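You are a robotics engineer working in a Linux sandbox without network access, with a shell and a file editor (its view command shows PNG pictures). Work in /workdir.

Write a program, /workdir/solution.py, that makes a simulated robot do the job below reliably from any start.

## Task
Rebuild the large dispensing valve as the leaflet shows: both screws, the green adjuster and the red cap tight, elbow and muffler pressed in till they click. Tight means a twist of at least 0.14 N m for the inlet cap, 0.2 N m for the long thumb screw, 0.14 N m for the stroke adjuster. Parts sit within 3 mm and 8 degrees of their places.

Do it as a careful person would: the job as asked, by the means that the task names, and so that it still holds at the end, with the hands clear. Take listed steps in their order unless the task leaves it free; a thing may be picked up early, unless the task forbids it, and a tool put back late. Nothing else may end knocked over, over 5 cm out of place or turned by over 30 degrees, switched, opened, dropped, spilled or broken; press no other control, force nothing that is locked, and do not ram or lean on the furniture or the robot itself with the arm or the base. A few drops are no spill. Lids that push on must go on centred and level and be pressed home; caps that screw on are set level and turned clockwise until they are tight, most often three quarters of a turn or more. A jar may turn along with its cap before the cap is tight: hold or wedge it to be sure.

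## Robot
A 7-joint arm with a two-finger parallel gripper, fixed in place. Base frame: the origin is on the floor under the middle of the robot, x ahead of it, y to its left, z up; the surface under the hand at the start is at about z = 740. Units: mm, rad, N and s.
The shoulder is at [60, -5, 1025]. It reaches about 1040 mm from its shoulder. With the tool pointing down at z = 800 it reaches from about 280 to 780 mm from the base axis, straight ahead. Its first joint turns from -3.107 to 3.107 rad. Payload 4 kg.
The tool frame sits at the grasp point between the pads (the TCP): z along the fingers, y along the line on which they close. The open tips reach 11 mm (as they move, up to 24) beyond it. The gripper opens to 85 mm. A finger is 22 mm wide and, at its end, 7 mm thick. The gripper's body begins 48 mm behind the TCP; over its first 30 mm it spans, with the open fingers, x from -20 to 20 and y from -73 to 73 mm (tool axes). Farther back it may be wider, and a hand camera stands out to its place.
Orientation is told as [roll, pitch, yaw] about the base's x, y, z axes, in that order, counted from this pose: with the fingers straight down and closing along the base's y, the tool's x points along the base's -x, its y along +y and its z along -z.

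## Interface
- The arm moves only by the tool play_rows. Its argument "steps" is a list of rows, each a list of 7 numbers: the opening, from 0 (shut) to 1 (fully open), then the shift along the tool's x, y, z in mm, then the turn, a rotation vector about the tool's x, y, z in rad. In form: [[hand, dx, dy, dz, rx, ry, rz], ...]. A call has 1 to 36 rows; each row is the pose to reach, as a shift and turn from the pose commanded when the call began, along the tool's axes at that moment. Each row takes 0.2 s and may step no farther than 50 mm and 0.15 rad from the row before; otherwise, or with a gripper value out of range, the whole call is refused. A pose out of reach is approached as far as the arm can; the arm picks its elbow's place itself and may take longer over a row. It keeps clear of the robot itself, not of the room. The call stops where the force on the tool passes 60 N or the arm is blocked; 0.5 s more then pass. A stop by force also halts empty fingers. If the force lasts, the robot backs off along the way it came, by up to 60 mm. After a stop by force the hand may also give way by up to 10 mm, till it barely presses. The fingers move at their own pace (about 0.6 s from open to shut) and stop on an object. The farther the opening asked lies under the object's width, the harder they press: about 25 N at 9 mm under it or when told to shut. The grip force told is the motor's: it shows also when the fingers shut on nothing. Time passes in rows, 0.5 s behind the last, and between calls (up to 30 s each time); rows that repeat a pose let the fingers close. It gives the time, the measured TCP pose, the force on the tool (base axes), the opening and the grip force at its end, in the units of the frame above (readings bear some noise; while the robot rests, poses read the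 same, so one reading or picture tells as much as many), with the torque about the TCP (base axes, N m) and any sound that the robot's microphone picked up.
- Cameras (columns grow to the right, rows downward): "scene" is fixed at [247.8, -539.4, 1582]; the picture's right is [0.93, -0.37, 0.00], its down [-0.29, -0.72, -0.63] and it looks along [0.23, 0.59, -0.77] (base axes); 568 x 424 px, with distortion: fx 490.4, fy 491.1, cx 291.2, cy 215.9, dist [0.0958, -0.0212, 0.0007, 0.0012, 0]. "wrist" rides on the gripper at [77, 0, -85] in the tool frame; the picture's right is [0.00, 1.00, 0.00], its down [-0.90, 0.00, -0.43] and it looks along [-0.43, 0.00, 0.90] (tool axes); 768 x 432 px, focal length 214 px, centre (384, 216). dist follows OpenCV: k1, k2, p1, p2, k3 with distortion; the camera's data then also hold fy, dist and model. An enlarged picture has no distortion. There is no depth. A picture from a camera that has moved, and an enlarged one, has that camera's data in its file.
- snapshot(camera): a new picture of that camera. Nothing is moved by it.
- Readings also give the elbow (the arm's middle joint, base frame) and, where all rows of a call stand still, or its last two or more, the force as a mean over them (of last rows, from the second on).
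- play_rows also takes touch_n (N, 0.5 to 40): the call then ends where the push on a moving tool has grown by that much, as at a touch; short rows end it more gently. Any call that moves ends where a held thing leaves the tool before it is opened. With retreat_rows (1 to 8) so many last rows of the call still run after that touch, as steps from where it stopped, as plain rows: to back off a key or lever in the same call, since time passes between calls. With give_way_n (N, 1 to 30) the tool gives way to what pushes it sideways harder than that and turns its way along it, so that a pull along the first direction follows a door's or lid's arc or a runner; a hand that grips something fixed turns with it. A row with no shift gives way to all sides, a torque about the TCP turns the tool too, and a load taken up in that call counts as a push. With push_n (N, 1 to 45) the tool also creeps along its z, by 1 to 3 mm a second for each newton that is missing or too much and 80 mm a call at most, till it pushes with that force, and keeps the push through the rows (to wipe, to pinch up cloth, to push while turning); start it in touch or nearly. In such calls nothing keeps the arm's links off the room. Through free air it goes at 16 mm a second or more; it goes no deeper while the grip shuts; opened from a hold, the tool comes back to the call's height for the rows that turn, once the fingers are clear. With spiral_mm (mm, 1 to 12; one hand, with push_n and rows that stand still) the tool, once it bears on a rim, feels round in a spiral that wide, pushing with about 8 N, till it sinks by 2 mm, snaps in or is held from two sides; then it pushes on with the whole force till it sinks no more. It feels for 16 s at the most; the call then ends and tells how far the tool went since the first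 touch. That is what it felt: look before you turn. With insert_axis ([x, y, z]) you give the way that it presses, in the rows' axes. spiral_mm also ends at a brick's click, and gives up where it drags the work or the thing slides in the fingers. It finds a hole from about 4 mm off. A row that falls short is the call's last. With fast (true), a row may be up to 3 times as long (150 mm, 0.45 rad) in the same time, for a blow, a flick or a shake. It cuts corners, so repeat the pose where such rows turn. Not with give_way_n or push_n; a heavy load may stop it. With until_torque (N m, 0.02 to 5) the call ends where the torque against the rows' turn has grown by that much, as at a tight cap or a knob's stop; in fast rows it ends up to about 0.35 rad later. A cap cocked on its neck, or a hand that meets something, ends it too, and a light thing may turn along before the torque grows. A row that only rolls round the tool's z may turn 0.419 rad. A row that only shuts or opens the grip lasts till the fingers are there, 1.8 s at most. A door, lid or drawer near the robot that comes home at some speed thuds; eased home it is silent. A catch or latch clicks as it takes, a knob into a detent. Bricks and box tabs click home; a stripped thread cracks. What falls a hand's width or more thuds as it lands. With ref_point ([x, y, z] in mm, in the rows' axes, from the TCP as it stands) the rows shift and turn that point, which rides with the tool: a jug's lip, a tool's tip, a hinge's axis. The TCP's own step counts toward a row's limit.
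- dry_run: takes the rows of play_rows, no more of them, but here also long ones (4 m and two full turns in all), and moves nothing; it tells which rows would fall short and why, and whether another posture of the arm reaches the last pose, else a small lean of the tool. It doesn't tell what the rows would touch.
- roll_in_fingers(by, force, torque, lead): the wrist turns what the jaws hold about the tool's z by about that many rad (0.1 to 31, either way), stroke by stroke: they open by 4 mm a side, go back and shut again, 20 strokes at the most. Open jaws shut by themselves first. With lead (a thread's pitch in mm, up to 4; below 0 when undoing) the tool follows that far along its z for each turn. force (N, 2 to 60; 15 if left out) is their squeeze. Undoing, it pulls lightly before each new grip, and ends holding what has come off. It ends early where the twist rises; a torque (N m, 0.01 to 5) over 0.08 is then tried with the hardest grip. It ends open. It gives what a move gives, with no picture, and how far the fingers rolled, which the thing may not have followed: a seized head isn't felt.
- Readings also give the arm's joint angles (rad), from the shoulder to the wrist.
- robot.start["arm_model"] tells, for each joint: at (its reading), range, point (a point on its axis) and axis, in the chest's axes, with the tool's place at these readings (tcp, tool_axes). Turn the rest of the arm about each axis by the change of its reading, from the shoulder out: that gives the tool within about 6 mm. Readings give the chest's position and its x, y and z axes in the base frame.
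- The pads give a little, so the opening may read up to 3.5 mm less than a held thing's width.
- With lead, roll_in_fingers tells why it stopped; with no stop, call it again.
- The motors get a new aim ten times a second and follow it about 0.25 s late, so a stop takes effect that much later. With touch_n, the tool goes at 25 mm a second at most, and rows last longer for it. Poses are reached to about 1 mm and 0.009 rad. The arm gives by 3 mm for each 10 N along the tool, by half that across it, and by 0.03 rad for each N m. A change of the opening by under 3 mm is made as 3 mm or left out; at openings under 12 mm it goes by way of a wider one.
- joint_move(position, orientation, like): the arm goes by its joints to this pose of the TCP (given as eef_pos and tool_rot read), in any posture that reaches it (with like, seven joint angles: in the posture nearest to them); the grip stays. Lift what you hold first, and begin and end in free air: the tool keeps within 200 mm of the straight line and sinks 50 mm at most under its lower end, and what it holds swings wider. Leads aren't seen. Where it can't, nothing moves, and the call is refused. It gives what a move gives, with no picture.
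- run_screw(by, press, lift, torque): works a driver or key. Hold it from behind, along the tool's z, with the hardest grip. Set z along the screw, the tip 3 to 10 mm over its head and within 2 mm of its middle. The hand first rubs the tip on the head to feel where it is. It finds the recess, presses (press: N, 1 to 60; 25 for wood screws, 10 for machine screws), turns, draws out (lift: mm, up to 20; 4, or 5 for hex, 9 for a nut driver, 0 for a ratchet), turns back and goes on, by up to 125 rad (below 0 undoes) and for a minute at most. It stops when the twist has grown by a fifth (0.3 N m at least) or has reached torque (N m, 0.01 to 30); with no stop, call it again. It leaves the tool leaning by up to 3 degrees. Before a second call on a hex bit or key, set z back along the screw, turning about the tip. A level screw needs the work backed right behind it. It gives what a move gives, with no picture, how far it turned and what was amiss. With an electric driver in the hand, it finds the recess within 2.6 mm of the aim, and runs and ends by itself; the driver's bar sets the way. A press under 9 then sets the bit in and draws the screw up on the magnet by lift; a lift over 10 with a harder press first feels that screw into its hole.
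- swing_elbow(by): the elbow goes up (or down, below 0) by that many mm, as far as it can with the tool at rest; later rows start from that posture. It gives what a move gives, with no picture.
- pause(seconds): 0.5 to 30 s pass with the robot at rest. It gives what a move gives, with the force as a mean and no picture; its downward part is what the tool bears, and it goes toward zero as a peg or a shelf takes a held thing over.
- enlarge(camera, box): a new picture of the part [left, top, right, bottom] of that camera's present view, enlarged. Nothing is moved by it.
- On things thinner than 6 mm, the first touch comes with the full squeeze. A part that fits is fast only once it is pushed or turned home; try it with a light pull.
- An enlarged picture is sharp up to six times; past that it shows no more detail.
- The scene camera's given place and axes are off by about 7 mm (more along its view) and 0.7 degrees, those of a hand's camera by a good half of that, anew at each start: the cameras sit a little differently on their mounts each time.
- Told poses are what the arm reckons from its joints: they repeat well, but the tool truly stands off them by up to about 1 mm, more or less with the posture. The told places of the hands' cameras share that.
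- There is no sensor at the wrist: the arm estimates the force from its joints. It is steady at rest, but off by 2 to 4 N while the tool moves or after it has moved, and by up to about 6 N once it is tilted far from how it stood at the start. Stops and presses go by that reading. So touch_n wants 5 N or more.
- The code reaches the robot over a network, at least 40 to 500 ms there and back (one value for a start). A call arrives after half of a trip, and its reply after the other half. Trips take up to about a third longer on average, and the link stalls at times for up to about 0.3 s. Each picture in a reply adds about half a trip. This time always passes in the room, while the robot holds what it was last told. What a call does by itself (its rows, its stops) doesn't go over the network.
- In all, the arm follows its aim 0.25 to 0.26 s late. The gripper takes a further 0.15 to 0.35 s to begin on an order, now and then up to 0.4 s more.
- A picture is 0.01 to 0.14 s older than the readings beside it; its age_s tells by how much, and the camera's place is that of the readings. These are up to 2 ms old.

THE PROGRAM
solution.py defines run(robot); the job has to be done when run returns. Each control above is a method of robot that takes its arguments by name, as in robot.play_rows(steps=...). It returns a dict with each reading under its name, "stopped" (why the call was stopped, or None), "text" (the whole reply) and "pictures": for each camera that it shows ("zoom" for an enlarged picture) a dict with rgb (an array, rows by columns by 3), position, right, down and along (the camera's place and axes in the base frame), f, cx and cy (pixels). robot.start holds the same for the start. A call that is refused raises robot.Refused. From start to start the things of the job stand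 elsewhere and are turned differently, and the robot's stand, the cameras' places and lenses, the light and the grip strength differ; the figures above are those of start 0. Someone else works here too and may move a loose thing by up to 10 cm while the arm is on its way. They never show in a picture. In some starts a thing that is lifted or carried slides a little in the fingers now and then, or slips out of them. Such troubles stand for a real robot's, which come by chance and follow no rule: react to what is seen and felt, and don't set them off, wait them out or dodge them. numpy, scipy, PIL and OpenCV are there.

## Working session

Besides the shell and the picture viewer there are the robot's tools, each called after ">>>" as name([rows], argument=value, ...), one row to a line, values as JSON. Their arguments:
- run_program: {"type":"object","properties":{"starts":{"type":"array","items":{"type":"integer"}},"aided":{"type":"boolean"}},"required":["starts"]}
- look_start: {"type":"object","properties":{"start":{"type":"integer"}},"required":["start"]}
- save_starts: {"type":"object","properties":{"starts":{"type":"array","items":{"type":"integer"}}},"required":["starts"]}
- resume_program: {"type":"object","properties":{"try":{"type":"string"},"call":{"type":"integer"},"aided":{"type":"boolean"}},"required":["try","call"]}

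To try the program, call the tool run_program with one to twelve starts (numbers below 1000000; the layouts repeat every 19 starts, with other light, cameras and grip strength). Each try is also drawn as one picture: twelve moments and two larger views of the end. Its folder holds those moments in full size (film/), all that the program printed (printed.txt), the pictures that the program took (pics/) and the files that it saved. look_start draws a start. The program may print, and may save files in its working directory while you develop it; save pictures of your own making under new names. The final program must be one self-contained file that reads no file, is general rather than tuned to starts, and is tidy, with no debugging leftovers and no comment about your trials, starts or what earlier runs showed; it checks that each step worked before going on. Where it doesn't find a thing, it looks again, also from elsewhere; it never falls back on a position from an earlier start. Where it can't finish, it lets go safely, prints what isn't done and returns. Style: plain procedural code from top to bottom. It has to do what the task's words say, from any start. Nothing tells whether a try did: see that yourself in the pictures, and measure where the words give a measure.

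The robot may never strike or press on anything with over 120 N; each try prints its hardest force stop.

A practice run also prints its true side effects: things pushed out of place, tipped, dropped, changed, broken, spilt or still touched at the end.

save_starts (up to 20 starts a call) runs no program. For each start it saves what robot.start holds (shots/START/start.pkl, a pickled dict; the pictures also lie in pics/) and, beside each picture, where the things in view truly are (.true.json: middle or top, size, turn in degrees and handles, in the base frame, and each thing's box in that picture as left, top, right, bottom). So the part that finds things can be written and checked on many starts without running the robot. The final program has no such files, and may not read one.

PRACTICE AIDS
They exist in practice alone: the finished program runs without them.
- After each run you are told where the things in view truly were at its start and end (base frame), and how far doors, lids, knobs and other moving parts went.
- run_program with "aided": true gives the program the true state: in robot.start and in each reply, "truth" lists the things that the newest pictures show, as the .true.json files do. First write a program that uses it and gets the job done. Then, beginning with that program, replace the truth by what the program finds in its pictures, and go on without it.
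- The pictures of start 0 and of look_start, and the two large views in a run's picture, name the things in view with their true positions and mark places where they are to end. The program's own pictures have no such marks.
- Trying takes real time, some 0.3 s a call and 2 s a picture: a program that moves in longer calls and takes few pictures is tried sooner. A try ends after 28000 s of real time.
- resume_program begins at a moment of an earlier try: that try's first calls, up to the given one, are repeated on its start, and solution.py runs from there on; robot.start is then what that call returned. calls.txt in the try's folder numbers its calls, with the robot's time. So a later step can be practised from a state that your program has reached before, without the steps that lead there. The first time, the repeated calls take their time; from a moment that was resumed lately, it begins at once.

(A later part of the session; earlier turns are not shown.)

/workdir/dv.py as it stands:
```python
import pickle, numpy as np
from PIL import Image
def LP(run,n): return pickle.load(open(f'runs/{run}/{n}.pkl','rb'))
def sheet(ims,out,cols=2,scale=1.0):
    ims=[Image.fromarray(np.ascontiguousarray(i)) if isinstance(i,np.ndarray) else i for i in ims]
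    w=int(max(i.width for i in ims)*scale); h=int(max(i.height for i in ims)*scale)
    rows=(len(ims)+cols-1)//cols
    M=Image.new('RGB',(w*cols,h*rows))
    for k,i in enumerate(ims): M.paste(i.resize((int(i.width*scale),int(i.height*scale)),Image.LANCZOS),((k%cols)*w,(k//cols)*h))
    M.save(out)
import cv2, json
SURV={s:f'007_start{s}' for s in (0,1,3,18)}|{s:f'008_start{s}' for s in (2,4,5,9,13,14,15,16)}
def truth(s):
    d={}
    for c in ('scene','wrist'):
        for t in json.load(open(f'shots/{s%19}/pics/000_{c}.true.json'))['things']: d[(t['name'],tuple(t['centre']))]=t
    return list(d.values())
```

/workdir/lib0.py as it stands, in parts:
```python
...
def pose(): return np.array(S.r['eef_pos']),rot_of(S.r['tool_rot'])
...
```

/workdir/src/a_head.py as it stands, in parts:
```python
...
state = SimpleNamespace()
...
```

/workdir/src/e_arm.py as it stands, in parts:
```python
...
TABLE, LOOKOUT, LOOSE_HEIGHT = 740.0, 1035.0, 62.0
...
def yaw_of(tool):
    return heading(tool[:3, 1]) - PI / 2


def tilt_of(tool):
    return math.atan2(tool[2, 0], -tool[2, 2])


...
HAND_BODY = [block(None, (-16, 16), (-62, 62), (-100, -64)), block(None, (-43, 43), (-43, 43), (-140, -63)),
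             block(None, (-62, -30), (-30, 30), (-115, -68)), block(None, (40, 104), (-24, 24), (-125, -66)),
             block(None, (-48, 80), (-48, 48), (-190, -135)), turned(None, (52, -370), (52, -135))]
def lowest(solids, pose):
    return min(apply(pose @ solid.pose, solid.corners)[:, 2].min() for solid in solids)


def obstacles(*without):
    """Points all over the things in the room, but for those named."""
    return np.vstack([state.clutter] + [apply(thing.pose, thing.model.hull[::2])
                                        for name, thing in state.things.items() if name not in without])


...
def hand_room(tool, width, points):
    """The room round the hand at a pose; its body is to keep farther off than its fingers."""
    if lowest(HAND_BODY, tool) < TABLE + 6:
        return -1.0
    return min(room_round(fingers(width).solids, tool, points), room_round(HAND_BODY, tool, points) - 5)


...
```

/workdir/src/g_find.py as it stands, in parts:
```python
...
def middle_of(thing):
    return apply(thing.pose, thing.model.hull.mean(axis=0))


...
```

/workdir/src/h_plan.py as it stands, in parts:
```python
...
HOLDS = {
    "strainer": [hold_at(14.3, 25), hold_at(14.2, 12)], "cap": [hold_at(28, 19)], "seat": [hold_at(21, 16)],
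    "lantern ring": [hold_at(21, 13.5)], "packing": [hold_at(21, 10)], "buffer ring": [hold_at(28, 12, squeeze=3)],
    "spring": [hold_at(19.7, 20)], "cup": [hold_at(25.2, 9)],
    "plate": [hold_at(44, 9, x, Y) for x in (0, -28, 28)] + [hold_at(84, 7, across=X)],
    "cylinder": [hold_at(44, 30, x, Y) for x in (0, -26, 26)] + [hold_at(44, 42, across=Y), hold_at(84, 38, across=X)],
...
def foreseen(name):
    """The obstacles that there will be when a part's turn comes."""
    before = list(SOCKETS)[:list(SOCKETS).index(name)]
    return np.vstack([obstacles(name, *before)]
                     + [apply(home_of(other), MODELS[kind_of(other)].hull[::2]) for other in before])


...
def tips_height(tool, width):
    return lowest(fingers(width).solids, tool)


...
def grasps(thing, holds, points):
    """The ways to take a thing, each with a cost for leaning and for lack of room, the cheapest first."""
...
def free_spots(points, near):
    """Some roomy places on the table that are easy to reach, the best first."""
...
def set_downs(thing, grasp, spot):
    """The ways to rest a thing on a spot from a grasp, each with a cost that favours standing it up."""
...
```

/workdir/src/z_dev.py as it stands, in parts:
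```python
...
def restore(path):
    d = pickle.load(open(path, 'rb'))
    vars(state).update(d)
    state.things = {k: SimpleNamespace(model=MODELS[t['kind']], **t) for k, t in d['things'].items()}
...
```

```bash
cd /workdir; for s in 107 96; do echo "=== $s"; grep "^\[" runs/029_start$s/log.txt | grep -v "truth [a-z ]* \[-\?[0-9]\.\|screw in rack\|checkpoint\|lifted\|mount\|host \|unwound" | cut -c1-175 | head -${N:-95}; done
```

```text
=== 107
[ 113] stock {'piston': 0.29, 'adjuster': 0.19} missing []
[ 113] hemmed in []
[ 113] plan strainer pick 14.30 -2.83 0.00 38.30 put valve [567.73, 12.84, 856.57] -4.71 -0.00
[ 136] refit strainer [0.64, 0.26] moved [0.136, 0.071, 0.0]
[ 140] closed strainer 0.10 off [0.29, 0.32, 0.12] [-0.9, -2.2, 2.1]
[ 148] DROP strainer at [5.89, 96.96, 887.7] [([11.0, 137.0, 747.0], 90)]
[ 148] LOST strainer 28.50 None None
[ 153] found again strainer <[581.43, 52.23, 747.2] [-1.2082, 1.2099, 1.2082]> 0.31
[ 153] plan strainer pick 14.30 1.57 0.92 24.30 put None [473.11, -308.12, 779.65] -4.54 -0.65
[ 160] refit strainer [0.29] moved [-2.04, 0.53, -0.0]
[ 165] closed strainer -0.60 off [-0.52, 0.24, 0.42] [-1.3, -1.5, 3.0]
[ 174] set down [-0.03, -0.38, 0.88] [-1.0, -1.1, 3.0]
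[ 176] plan strainer pick 14.30 -3.77 0.00 38.30 put valve [567.73, 12.84, 856.57] 1.57 0.00
[ 179] refit strainer [0.56, 0.31] moved [-0.7, 0.1, -0.0]
[ 183] closed strainer -0.20 off [0.3, -0.1, -0.38] [-1.3, -0.2, 1.5]
[ 187] grip strainer [0.54, 0.54] [-0.26, 0.05, 0.04, 0.0] [-0.26, 0.07, 0.06, 0.0] 
[ 193] lowered strainer short 0.67 off [0.36, -0.06] [0.8, -2.3, 1.1] None
[ 197] check strainer e 0.59 c 0.69 off [-0.09, -0.49, 0.07] -0.00
[ 215] touch [0.63, 0.14, -0.19] [-0.8, -1.1, 2.0] stopped in row 8: the force on the tool changed by as much as was asked; the commanded pose now lies on the row's line, as f
[ 216] bear [0.63, 0.14, -0.19] [0.5, 0.5, 3.9]
[ 218] DRAG elbow [-38.97, 22.5, 0.0] 0.00 0.00 [-39.47, 22.64, -0.99] [-0.2, -0.9, -0.4] None
[ 222] DRAG truth elbow [([453.0, 245.0, 746.0], 90, -34.0), ([457.0, 242.0, 746.0], 90, -33.0)]
[ 228] found again elbow <[441.44, 230.52, 746.5] [-1.5201, 0.4661, -0.4661]> 0.44
[ 245] touch [0.32, -0.73, -0.03] [-0.3, -0.8, 0.4] stopped in row 9: the force on the tool changed by as much as was asked; the commanded pose now lies on the row's line, as 
[ 246] bear [0.42, -0.93, -0.13] [-0.1, -0.4, 2.9]
[ 248] DRAG piston [-43.47, -11.65, 0.0] 0.00 0.00 [-42.68, -11.53, -0.63] [3.2, -0.5, 4.1] None
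[ 252] DRAG truth piston [([472.0, -203.0, 754.0], 90, -61.0), ([429.0, -212.0, 754.0], 90, -61.0)]
[ 258] found again piston <[470.35, -188.8, 754.6] [1.912, 0.5371, -1.912]> 0.29
[ 276] touch [0.56, 0.15, -0.23] [-1.2, -1.1, 5.3] None
[ 277] bear [0.66, 0.05, -0.23] [-1.2, -1.7, 6.9]
[ 279] DRAG adjuster [-22.5, -38.97, 0.0] 0.00 0.00 [-23.64, -38.95, -5.23] [0.3, -0.5, 0.9] None
[ 282] DRAG truth adjuster [([615.0, 323.0, 751.0], 76, 61.0), ([622.0, 324.0, 750.0], 75, 3.0)]
[ 289] found again adjuster <[629.0, 347.6, 744.66] [1.2159, 0.8952, -1.5573]> 0.33
[ 289] plan cap pick 28 -3.14 0.00 52 put valve [567.73, 12.84, 853.89] 1.57 0.00
[ 293] refit cap [0.7, 0.51] moved [-0.154, -0.047, 0.0]
[ 297] closed cap 0.10 off [-0.35, 0.61, 0.1] [-1.4, -0.3, 0.0]
[ 304] DROP cap at [-20.31, 199.76, 890.8] [([-37.0, 247.0, 755.0], 0)]
[ 304] LOST cap 42.20 None None
[ 308] found again cap <[530.86, 176.68, 740.0] [0.0, 0.0, 0.0]> 0.54
[ 308] plan cap pick 28 -2.20 0.00 52 put valve [567.73, 12.84, 853.89] 1.57 -0.00
[ 313] refit cap [0.69, 0.49] moved [0.24, -0.07, 0.0]
[ 318] closed cap -0.20 off [-0.103, 0.193, -0.098] [0.9, -1.3, 2.1]
[ 326] grip cap [0.63, 0.64] [0.05, -0.27, -0.21, -0.0] [0.05, -0.25, -0.19, -0.0] 
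[ 332] lowered cap short -0.20 off [0.39, -0.2] [-1.6, 0.2, 8.1] None
[ 336] check cap e 0.81 c 0.99 off [-0.0, -0.94, -0.01] -0.00
[ 336] plan seat pick 21 -2.83 0.00 45 put valve [567.81, -70.16, 838.79] -4.71 0.00
[ 342] refit seat [0.59, 0.46] moved [-0.39, -0.4, 0.0]
[ 346] closed seat -0.30 off [-0.16, 0.87, 0.4] [0.3, 0.0, 1.8]
[ 356] DROP seat at [-0.41, -0.04, 860.3] [([170.0, 17.0, 750.0], 90)]
[ 356] LOST seat 34.80 None None
[ 365] found again seat <[728.7, -58.8, 750.5] [-0.438, 1.5261, 0.438]> 0.16
[ 365] NO PLAN seat
[ 365] ASIDE spring 19.70 -3.46 0.00 43.70 [530.0, 130.0, 777.15]
[ 373] refit spring [0.65] moved [-0.99, 0.53, 0.0]
[ 378] closed spring -0.10 off [-0.035, -0.18, 0.15] [0.4, -0.3, 1.9]
[ 384] set down [0.14, -0.68, 0.5] [-1.1, -1.0, 0.5]
[ 386] NO PLAN seat
[ 400] touch [0.77, -0.67, -0.78] [-1.2, -1.3, 5.3] None
[ 401] bear [0.67, -0.67, -0.78] [-0.6, -1.9, 6.5]
[ 404] DRAG seat [-43.47, -11.65, 0.0] 1.57 0.00 [-42.83, -11.37, -4.68] [0.6, -1.0, 1.1] None
[ 411] found again seat <[717.3, -73.71, 750.5] [-1.5558, 0.9403, 1.5558]> 0.52
[ 411] plan seat pick 21 -4.23 0.20 31 put None [526.29, -205.03, 768.43] -4.36 0.20
[ 417] refit seat [0.59] moved [-0.22, 0.13, 0.0]
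[ 421] closed seat -0.30 off [-0.13, 0.37, -0.33] [-0.4, -1.8, 2.9]
[ 427] set down [0.07, -0.03, 0.5] [0.1, -1.0, 0.8]
[ 430] plan seat pick 21 -4.36 0.00 45 put None [527.56, -208.44, 768.8] -4.36 -0.00
[ 432] refit seat [0.56] moved [4.56, 1.4, -0.0]
[ 437] closed seat -0.30 off [0.1, -0.35, 0.0] [-1.2, -0.8, 0.9]
[ 442] set down [0.47, -0.0, 0.7] [-0.5, -2.0, 3.0]
[ 444] plan seat pick 21 -4.36 0.00 45 put None [527.56, -208.44, 768.8] -4.36 -0.00
[ 446] refit seat [0.59] moved [-2.71, -1.21, -0.0]
[ 451] closed seat -0.60 off [0.08, 0.06, 0.2] [-0.7, -0.9, 1.7]
[ 456] set down [0.19, 0.03, 0.6] [-1.0, 0.2, 2.7]
[ 458] plan seat pick 21 -4.36 0.00 45 put None [527.56, -208.44, 768.8] -4.36 -0.00
[ 460] refit seat [0.59] moved [1.35, 0.36, -0.0]
[ 464] closed seat -0.30 off [0.27, 0.13, -0.1] [-0.2, -0.8, 2.2]
[ 469] set down [0.72, 0.2, 0.5] [0.3, 0.8, 2.3]
[ 472] plan seat pick 21 -4.36 0.00 45 put None [527.56, -208.44, 768.8] -4.36 -0.00
[ 474] refit seat [0.59] moved [1.38, 0.2, -0.0]
[ 479] closed seat -0.30 off [-0.21, 0.15, -0.2] [0.6, -0.5, 0.1]
[ 483] set down [-0.02, 0.02, 0.4] [0.0, -0.9, 0.5]
[ 486] plan seat pick 21 -4.36 0.00 45 put None [527.56, -208.44, 768.8] -4.36 -0.00
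[ 488] refit seat [0.6] moved [-2.9, -0.81, -0.0]
[ 493] closed seat -1.00 off [0.25, 0.11, -0.2] [-0.4, -0.6, 0.3]
[ 497] set down [0.08, 0.33, 0.6] [-0.2, -1.5, 2.0]
[ 500] plan seat pick 21 -4.36 0.00 45 put None [527.56, -208.44, 768.8] -4.36 -0.00
[ 502] refit seat [0.58] moved [-0.007, 0.134, -0.0]
[ 507] closed seat -1.00 off [0.19, -0.079, 0.101] [-0.3, -0.9, 0.7]
[ 512] set down [0.124, 0.146, 0.2] [-0.3, -0.3, 0.9]
[ 514] plan seat pick 21 -4.36 0.00 45 put None [527.56, -208.44, 768.8] -4.36 -0.00
[ 517] refit seat [0.6] moved [-0.26, -0.06, -0.0]
[ 522] closed seat -0.60 off [0.44, 0.61, -0.1] [-0.4, -0.9, 1.9]
[ 526] set down [0.45, 0.44, 0.9] [0.9, 0.1, 2.5]
[ 529] plan seat pick 21 -4.36 0.00 45 put None [527.56, -208.44, 768.8] -4.36 -0.00
[ 531] refit seat [0.6] moved [1.45, 1.04, 0.0]
=== 96
[ 132] stock {} missing []
[ 132] hemmed in []
[ 132] plan strainer pick 14.30 -4.40 0.00 38.30 put valve [518.74, 213.45, 856.6] 1.57 -0.00
[ 161] refit strainer [0.55, 0.35] moved [0.06, 0.39, 0.0]
[ 167] closed strainer 0.20 off [0.65, -0.38, 0.22] [1.2, 0.9, 2.2]
[ 174] DROP strainer at [0.53, 82.15, 887.1] [([117.0, 17.0, 747.0], 90)]
[ 174] LOST strainer 28.40 None None
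[ 178] check strainer e 0.04 c 0.11 off [-0.53, 0.22, -2.07] 0.00
[ 184] check strainer e 0.17 c 0.13 off [0.42, 0.64, -2.07] -0.00
[ 189] check strainer e 0.08 c 0.11 off [0.2, -0.19, -1.84] -0.00
[ 194] found again strainer <[651.15, 146.72, 747.2] [-2.1155, 0.2137, 2.1155]> 0.13
[ 194] plan strainer pick 14.30 -3.34 0.00 38.30 put None [748.53, -101.1, 766.48] -4.08 -0.00
[ 200] refit strainer [0.53] moved [-0.74, -2.18, 0.0]
[ 206] closed strainer -0.40 off [-0.36, -0.24, 0.02] [1.5, 1.5, 0.9]
[ 213] set down [-0.055, 0.054, -0.2] [0.4, 0.5, 2.5]
[ 216] plan strainer pick 14.30 -4.08 0.00 38.30 put None [748.53, -101.1, 766.48] -4.08 0.00
[ 219] refit strainer [0.54] moved [-0.065, 0.148, 0.0]
[ 225] closed strainer -0.40 off [-0.45, -0.21, 0.12] [0.8, 0.1, 2.5]
[ 231] set down [0.22, -0.18, 0.6] [0.2, 1.5, 3.7]
[ 234] plan strainer pick 14.30 -4.08 0.00 38.30 put None [748.53, -101.1, 766.48] -4.08 0.00
[ 237] refit strainer [0.53] moved [0.61, 0.07, 0.0]
[ 243] closed strainer -0.40 off [-0.62, -0.49, -0.28] [0.9, -0.9, 0.3]
[ 248] set down [-0.06, 0.44, -0.1] [1.4, 1.2, 2.4]
[ 251] plan strainer pick 14.30 -4.08 0.00 38.30 put None [748.53, -101.1, 766.48] -4.08 0.00
[ 254] refit strainer [0.54] moved [0.65, 0.84, -0.0]
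[ 260] closed strainer -0.40 off [-0.56, 0.53, -0.68] [0.7, 0.1, 0.5]
[ 265] set down [-0.63, 0.36, -0.28] [0.5, 1.6, 0.6]
[ 268] plan strainer pick 14.30 -4.08 0.00 38.30 put None [748.53, -101.1, 766.48] -4.08 0.00
[ 272] refit strainer [0.53] moved [0.35, 0.35, -0.0]
[ 278] closed strainer 0.20 off [-0.23, -0.36, -0.48] [1.4, 0.4, 2.5]
[ 284] set down [-0.12, 0.02, -0.2] [1.2, 1.4, 1.4]
[ 287] plan strainer pick 14.30 -4.08 0.00 38.30 put None [748.53, -101.1, 766.48] -4.08 0.00
[ 290] refit strainer [0.54] moved [0.43, 0.82, -0.0]
[ 296] closed strainer -0.40 off [-0.04, -0.24, -0.68] [0.1, 0.6, 1.8]
[ 301] set down [-0.065, -0.079, 0.167] [0.9, 1.2, 1.7]
[ 304] plan strainer pick 14.30 -4.08 0.00 38.30 put None [748.53, -101.1, 766.48] -4.08 0.00
[ 307] refit strainer [0.53] moved [1.02, 0.27, -0.0]
[ 313] closed strainer -0.40 off [0.02, -0.36, -0.78] [1.7, -0.4, 3.3]
[ 319] set down [-0.31, 0.15, -0.38] [1.6, 1.3, 3.0]
[ 322] plan strainer pick 14.30 -4.08 0.00 38.30 put None [748.53, -101.1, 766.48] -4.08 0.00
[ 325] refit strainer [0.53] moved [0.95, 0.11, 0.0]
[ 331] closed strainer -0.40 off [-0.26, -0.02, -0.38] [1.6, 0.7, 2.7]
[ 337] set down [-0.35, -0.21, -0.18] [1.7, 0.9, 1.4]
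[ 340] plan strainer pick 14.30 -4.08 0.00 38.30 put None [748.53, -101.1, 766.48] -4.08 0.00
[ 343] refit strainer [0.54] moved [0.49, 0.32, -0.0]
[ 349] closed strainer -0.40 off [-0.39, 0.05, -0.68] [1.3, 0.1, 2.4]
[ 354] set down [-0.27, -0.42, -0.28] [0.1, 0.6, 1.2]
[ 357] plan strainer pick 14.30 -4.08 0.00 38.30 put None [748.53, -101.1, 766.48] -4.08 0.00
[ 361] refit strainer [0.52] moved [0.58, 0.3, -0.0]
[ 367] closed strainer -0.40 off [0.16, -0.22, -0.38] [1.5, 1.1, 1.5]
[ 373] set down [-0.054, -0.024, 0.16] [0.4, 0.5, 3.0]
[ 376] plan strainer pick 14.30 -4.08 0.00 38.30 put None [748.53, -101.1, 766.48] -4.08 0.00
[ 379] refit strainer [0.53] moved [0.74, 0.38, -0.0]
[ 385] closed strainer -0.40 off [0.02, -0.39, -0.28] [1.3, 1.4, 2.4]
[ 391] set down [0.31, -0.28, -0.06] [2.5, -0.9, 2.6]
[ 394] plan strainer pick 14.30 -4.08 0.00 38.30 put None [748.53, -101.1, 766.48] -4.08 0.00
[ 397] refit strainer [0.53] moved [0.8, -0.07, -0.0]
[ 403] closed strainer -0.40 off [-0.22, -0.19, -0.38] [1.1, -0.7, 1.5]
[ 408] set down [-0.06, 0.29, 0.29] [1.2, -0.2, 0.6]
[ 411] SKIP strainer the strainer can't be got into its place [([755.0, -110.0, 747.0], 90, -144.0)]
[ 442] touch [0.06, 0.59, -3.69] [0.1, -0.2, 1.8] None
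[ 444] bear [0.16, 0.69, -5.89] [1.1, -0.3, 1.1]
[ 447] DRAG elbow [-22.5, -38.97, 0.0] 0.79 0.00 [-22.24, -38.81, -4.99] [1.4, 2.7, 0.3] None
[ 450] DRAG truth elbow [([698.0, 232.0, 746.0], 90, -69.0), ([698.0, 232.0, 746.0], 90, -69.0)]
[ 458] found again elbow <[679.28, 232.11, 746.5] [-1.3482, 0.9612, -0.9612]> 0.39
[ 475] touch [1.42, 0.53, 0.07] [2.0, 0.0, 0.8] stopped in row 9: the force on the tool changed by as much as was asked; the commanded pose now lies on the row's line, as far 
[ 476] bear [1.72, 0.63, -0.33] [2.2, 1.1, 4.4]
[ 482] DRAG piston [-25.88, -96.59, 0.0] 0.79 0.00 [-25.98, -96.07, -2.13] [1.5, 2.2, 0.6] None
[ 486] DRAG truth piston [([386.0, -14.0, 754.0], 90, -170.0), ([373.0, -62.0, 755.0], 90, -171.0)]
[ 492] found again piston <[382.05, -107.95, 754.6] [-1.3285, 1.1275, 1.3285]> 0.31
[ 511] touch [0.36, 1.56, -1.43] [1.9, 0.3, -0.7] stopped in row 9: the force on the tool changed by as much as was asked; the commanded pose now lies on the row's line, as fa
[ 512] bear [0.66, 1.96, -2.13] [0.2, 1.1, 1.2]
[ 515] DRAG adjuster [-11.65, 43.47, 0.0] 0.00 0.00 [-11.94, 43.56, -3.33] [0.7, -0.3, 0.1] None
[ 518] DRAG truth adjuster [([397.0, 242.0, 750.0], 76, -138.0), ([398.0, 240.0, 751.0], 76, -108.0)]
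[ 526] found again adjuster <[393.85, 215.64, 744.66] [-0.8967, 1.1012, 1.1485]> 0.50
[ 526] plan cap pick 28 -2.20 0.00 52 put valve [518.74, 213.45, 853.91] 1.57 0.00
[ 530] refit cap [0.63, 0.46] moved [-0.57, -0.0, 0.0]
[ 536] closed cap -0.50 off [0.4, -0.04, 0.3] [0.8, 0.0, 2.7]
[ 545] DROP cap at [-10.67, 145.35, 891.6] [([-19.0, 172.0, 755.0], 0)]
[ 545] LOST cap 42.00 None None
[ 551] found again cap <[500.65, 302.33, 740.0] [-0.0, -0.0, 0.0]> 0.64
[ 551] plan cap pick 28 -2.51 0.00 52 put valve [518.74, 213.45, 853.91] 1.57 0.00
[ 554] refit cap [0.6, 0.49] moved [0.2, -0.4, 0.0]
[ 561] closed cap 0.10 off [0.05, -0.33, 0.2] [1.0, 1.0, 2.4]
[ 568] grip cap [0.62, 0.63] [-0.1, 0.54, 0.39, -0.0] [-0.1, 0.55, 0.39, -0.0] 
[ 576] lowered cap short 0.36 off [-0.37, -0.52] [0.0, -0.3, 2.8] None
[ 581] check cap e 0.77 c 1.01 off [-0.0, -1.03, 0.3] 0.00
[ 581] plan seat pick 21 -2.51 0.00 45 put valve [518.67, 130.45, 838.81] 1.57 0.00
[ 589] refit seat [0.53, 0.41] moved [-0.33, 0.37, 0.0]
[ 595] closed seat -0.30 off [-0.48, 0.22, -0.1] [1.6, -0.1, 2.7]
[ 605] DROP seat at [-3.77, 20.45, 900.5] [([-10.0, 48.0, 821.0], 0)]
[ 605] LOST seat 34.90 None None
[ 708] stock {'seat': 0.26} missing []
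[ 708] plan seat pick 21 -3.14 0.35 31 put None [480.1, 336.08, 773.19] -2.47 0.35
[ 734] refit seat [0.007, 0.01] moved [-5.47, 10.03, 18.0]
```

```bash
cd /workdir; for s in 107 96; do echo "=== $s"; grep "^\[" runs/029_start$s/log.txt | grep "DROP\|SKIP\|found again\|NO PLAN\|stock\|check \|SPIRAL\|refit.*\[0\.0" | awk -F'[][]' '$2>530' | cut -c1-175; done; ls runs/029_start96 | grep jpg | tail -32 | tr '\n' ' '; ls runs/029_start107 | grep jpg | tail -22 | tr '\n' ' '
```

```text
=== 107
[ 557] SKIP seat the seat can't be got into its place [([528.0, -216.0, 751.0], 90, 21.0)]
[ 582] DROP lantern ring at [-33.81, 60.26, 898.1] [([-245.0, 108.0, 751.0], 90)]
[ 591] found again lantern ring <[328.32, 33.59, 750.5] [-1.826, 0.6499, 1.826]> 0.17
[ 770] SKIP lantern ring the lantern ring can't be got into its place [([441.0, 86.0, 751.0], 90, -168.0)]
[ 788] refit packing [0.65] moved [0.02, -0.2, 0.0]
[ 799] DROP packing at [0.49, 0.06, 854.4] [([155.0, 59.0, 751.0], 90)]
[ 802] check packing e 0.07 c 0.49 off [0.2, -0.75, -2.02] 0.00
[ 806] check packing e 0.13 c 0.85 off [-0.43, -0.53, -1.98] -0.00
[ 810] check packing e 0.04 c 0.57 off [-0.75, -0.2, -1.83] 0.00
[ 820] found again packing <[725.04, -16.85, 750.5] [-1.4138, 1.0624, 1.4138]> 0.29
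[ 845] refit packing [0.084] moved [-4.03, -0.98, 0.0]
[ 848] found again packing <[392.32, 70.69, 740.0] [0.0, 0.0, 0.0]> 0.42
[ 851] refit packing [0.65] moved [0.099, -0.048, 0.0]
[ 869] check packing e 0.10 c 0.54 off [-0.39, -0.58, -1.94] -0.00
[ 873] check packing e 0.12 c 0.84 off [-0.0, 0.56, -1.88] 0.00
[ 878] check packing e 0.03 c 0.54 off [0.0, 0.76, -2.24] 0.00
[ 948] stock {'piston': 0.2} missing ['packing']
[ 948] SKIP packing one survey is enough [([568.0, -70.0, 784.0], 0, -1.0)]
=== 96
[ 545] DROP cap at [-10.67, 145.35, 891.6] [([-19.0, 172.0, 755.0], 0)]
[ 551] found again cap <[500.65, 302.33, 740.0] [-0.0, -0.0, 0.0]> 0.64
[ 581] check cap e 0.77 c 1.01 off [-0.0, -1.03, 0.3] 0.00
[ 605] DROP seat at [-3.77, 20.45, 900.5] [([-10.0, 48.0, 821.0], 0)]
[ 708] stock {'seat': 0.26} missing []
[ 734] refit seat [0.007, 0.01] moved [-5.47, 10.03, 18.0]
[ 828] stock {'piston': 0.3, 'seat': 0.13} missing []
[ 857] refit seat [0.031, 0.028] moved [5.97, -9.21, 0.0]
[ 956] stock {'seat': 0.13, 'second screw': 0.3} missing []
[ 980] refit seat [0.022, 0.032] moved [1.12, 12.05, 18.0]
[1076] stock {'piston': 0.3, 'second screw': 0.3} missing ['seat']
[1076] SKIP seat one survey is enough [([509.0, 178.0, 821.0], 0, 178.0)]
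[1117] DROP lantern ring at [28.13, 149.45, 898.8] [([35.0, 198.0, 747.0], 0)]
[1122] found again lantern ring <[555.26, 328.26, 740.0] [-0.0, -0.0, -0.0]> 0.44
[1165] check lantern ring e 0.22 c 0.33 off [0.03, 0.0, 4.01] -0.00
[1171] check lantern ring e 0.27 c 0.36 off [0.62, -0.38, 8.0] -0.00
[1176] check lantern ring e 0.22 c 0.35 off [-0.41, 0.63, 5.97] -0.00
[1269] stock {} missing ['lantern ring']
[1269] SKIP lantern ring one survey is enough [([518.0, 130.0, 785.0], 0, -21.0)]
[1328] DROP packing at [11.33, 147.15, 893.8] [([-16.0, 179.0, 746.0], 0)]
[1333] found again packing <[503.97, 309.63, 740.0] [0.0, 0.0, -0.0]> 0.48
[1362] check packing e 0.02 c 0.69 off [-0.08, -0.8, -1.98] 0.00
[1367] check packing e 0.05 c 1.02 off [-0.21, 0.75, -1.94] 0.00
[1372] check packing e 0.02 c 0.76 off [0.53, 0.37, -0.15] -0.00
[1461] stock {} missing ['packing']
[1461] SKIP packing one survey is enough [([518.0, 130.0, 799.0], 0, -163.0)]
o058_skip_seat.jpg o059_refit_lantern_ring.jpg o060_look_for_lantern_ring.jpg o061_refit_lantern_ring.jpg o062_refit_lantern_ring.jpg o063_refit_lantern_ring.jpg o064_insert_lantern_ring.jpg o065_check_lantern_ring.jpg o066_check_lantern_ring.jpg o067_check_lantern_ring.jpg o068_look_for_lantern_ring.jpg o069_look_for_lantern_ring.jpg o070_look_for_lantern_ring.jpg o071_rack.jpg o072_skip_lantern_ring.jpg o073_skip_lantern_ring.jpg o074_skip_lantern_ring.jpg o075_refit_packing.jpg o076_refit_packing.jpg o077_look_for_packing.jpg o078_refit_packing.jpg o079_insert_packing.jpg o080_check_packing.jpg o081_check_packing.jpg o082_check_packing.jpg o083_look_for_packing.jpg o084_look_for_packing.jpg o085_look_for_packing.jpg o086_rack.jpg o087_skip_packing.jpg o088_skip_packing.jpg o089_skip_packing.jpg o056_skip_lantern_ring.jpg o057_refit_packing.jpg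 o058_check_packing.jpg o059_check_packing.jpg o060_check_packing.jpg o061_look_for_packing.jpg o062_look_for_packing.jpg o063_refit_packing.jpg o064_refit_packing.jpg o065_look_for_packing.jpg o066_refit_packing.jpg o067_insert_packing.jpg o068_check_packing.jpg o069_check_packing.jpg o070_check_packing.jpg o071_look_for_packing.jpg o072_look_for_packing.jpg o073_look_for_packing.jpg o074_rack.jpg o075_skip_packing.jpg o076_skip_packing.jpg o077_skip_packing.jpg 
```

```bash
cd /workdir; ls runs/029_start107/ck* runs/029_start96/ck*; cat > t_tmp.py <<'E'
from dl import *
for run,ck,name,pat in (('029_start107',2,'seat','refit_seat'),('029_start96',0,'strainer','refit_strainer')):
    restore(sorted(glob.glob(f'runs/{run}/ck_*.pkl'))[ck]); state.failed=[]; state.held=None
    d=pickle.load(open(sorted(glob.glob(f'runs/{run}/o*{pat}.pkl'))[6],'rb'))
    for k,(kind,p) in d['things'].items(): state.things[k].pose=p
    th=state.things[name]; points=obstacles(name); later=foreseen(name)
    t0=time.time(); options=grasps(th,HOLDS[th.kind],points); print(name,middle_of(th).round(),th.pose[:3,2].round(2),len(options),time.time()-t0)
    print([(round(yaw_of(g.tool),1),round(tilt_of(g.tool),2)) for g in options])
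    for spot in free_spots(np.vstack([points,later]),th.pose[:3,3])[:3]:
        ps=[p for g in options for p in set_downs(th,g,spot) if p.goal[2,2]>.9]
        print(spot,len(ps),[(round(tilt_of(p.grasp.tool),2),round(tilt_of(p.low),2),round(hand_room(p.low,p.grasp.hold.width+8,points)),round(lowest(HAND_BODY,p.low)-TABLE),round(tips_height(p.low,21)-TABLE)) for p in ps])
E
python3 t_tmp.py
```

```text
runs/029_start107/ck_00113.pkl
runs/029_start107/ck_00197.pkl
runs/029_start107/ck_00336.pkl
runs/029_start107/ck_00567.pkl
runs/029_start107/ck_00779.pkl
runs/029_start107/ck_00969.pkl
runs/029_start96/ck_00132.pkl
runs/029_start96/ck_00424.pkl
runs/029_start96/ck_00581.pkl
runs/029_start96/ck_01099.pkl
runs/029_start96/ck_01290.pkl
runs/029_start96/ck_01482.pkl
seat [ 530. -215.  750.] [-0.35  0.94  0.  ] 17 0.2744178771972656
[(-4.4, 0.0), (-1.2, 0.0), (-4.4, -0.2), (-4.4, 0.2), (-1.2, -0.2), (-1.2, 0.2), (-4.4, -0.35), (-4.4, 0.35), (-1.2, 0.35), (-1.2, -0.35), (-1.2, 0.5), (-1.2, 0.65), (-4.4, -0.5), (-4.4, 0.5), (-1.2, -0.5), (-4.4, 0.65), (-1.2, -0.65)]
[ 530. -215.] 8 [(0.65, -0.92, -1, -17, 3), (0.65, -0.92, -1, -17, 3), (0.65, -0.92, -1, -17, 3), (0.65, -0.92, -1, -17, 3), (-0.65, 0.92, -31, 18, 3), (-0.65, 0.92, -1, 18, 3), (-0.65, 0.92, -31, 18, 3), (-0.65, 0.92, -1, 18, 3)]
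[ 485. -260.] 8 [(0.65, -0.92, -1, -17, 3), (0.65, -0.92, -1, -17, 3), (0.65, -0.92, -1, -17, 3), (0.65, -0.92, -1, -17, 3), (-0.65, 0.92, -7, 18, 3), (-0.65, 0.92, -21, 18, 3), (-0.65, 0.92, -7, 18, 3), (-0.65, 0.92, -21, 18, 3)]
[ 800. -350.] 8 [(0.65, -0.92, -1, -17, 3), (0.65, -0.92, -1, -17, 3), (0.65, -0.92, -1, -17, 3), (0.65, -0.92, -1, -17, 3), (-0.65, 0.92, -15, 18, 3), (-0.65, 0.92, -26, 18, 3), (-0.65, 0.92, -15, 18, 3), (-0.65, 0.92, -26, 18, 3)]
strainer [ 754. -108.  747.] [-0.59  0.81  0.  ] 21 0.4249453544616699
[(-4.1, 0.0), (-0.9, 0.0), (-4.1, 0.0), (-4.1, 0.2), (-0.9, -0.2), (-0.9, 0.0), (-4.1, 0.35), (-4.1, 0.2), (-0.9, -0.2), (-4.1, 0.35), (-4.1, 0.5), (-4.1, 0.5), (-0.9, -0.35), (-0.9, -0.35), (-0.9, -0.5), (-4.1, 0.65), (-0.9, -0.65), (-0.9, -0.5), (-4.1, 0.65), (-0.9, -0.65), (-4.1, 0.8)]
[ 755. -110.] 20 [(0.65, -0.92, -1, -8, 11), (0.65, -0.92, -1, -8, 11), (0.65, -0.92, -1, -8, 11), (0.65, -0.92, -1, -8, 11), (-0.65, 0.92, -2, 26, 11), (-0.65, 0.92, -26, 26, 11), (-0.65, 0.92, -2, 26, 11), (-0.65, 0.92, -26, 26, 11), (0.65, -0.92, -1, -21, -2), (0.65, -0.92, -1, -21, -2), (0.65, -0.92, -1, -21, -2), (0.65, -0.92, -1, -21, -2), (-0.65, 0.92, -2, 13, -2), (-0.65, 0.92, -30, 13, -2), (-0.65, 0.92, -2, 13, -2), (-0.65, 0.92, -30, 13, -2), (0.8, -0.77, -1, -1, -1), (0.8, -0.77, -1, -1, -1), (0.8, -0.77, -1, -1, -1), (0.8, -0.77, -1, -1, -1)]
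[ 755. -185.] 20 [(0.65, -0.92, -1, -8, 11), (0.65, -0.92, -1, -8, 11), (0.65, -0.92, -1, -8, 11), (0.65, -0.92, -1, -8, 11), (-0.65, 0.92, -15, 26, 11), (-0.65, 0.92, 5, 26, 11), (-0.65, 0.92, -15, 26, 11), (-0.65, 0.92, 5, 26, 11), (0.65, -0.92, -1, -21, -2), (0.65, -0.92, -1, -21, -2), (0.65, -0.92, -1, -21, -2), (0.65, -0.92, -1, -21, -2), (-0.65, 0.92, -17, 13, -2), (-0.65, 0.92, -6, 13, -2), (-0.65, 0.92, -17, 13, -2), (-0.65, 0.92, -6, 13, -2), (0.8, -0.77, -1, -1, -1), (0.8, -0.77, -1, -1, -1), (0.8, -0.77, -1, -1, -1), (0.8, -0.77, -1, -1, -1)]
[ 755. -260.] 20 [(0.65, -0.92, -1, -8, 11), (0.65, -0.92, -1, -8, 11), (0.65, -0.92, -1, -8, 11), (0.65, -0.92, -1, -8, 11), (-0.65, 0.92, 15, 26, 11), (-0.65, 0.92, -11, 26, 11), (-0.65, 0.92, 15, 26, 11), (-0.65, 0.92, -11, 26, 11), (0.65, -0.92, -1, -21, -2), (0.65, -0.92, -1, -21, -2), (0.65, -0.92, -1, -21, -2), (0.65, -0.92, -1, -21, -2), (-0.65, 0.92, 6, 13, -2), (-0.65, 0.92, -18, 13, -2), (-0.65, 0.92, 6, 13, -2), (-0.65, 0.92, -18, 13, -2), (0.8, -0.77, -1, -1, -1), (0.8, -0.77, -1, -1, -1), (0.8, -0.77, -1, -1, -1), (0.8, -0.77, -1, -1, -1)]
```

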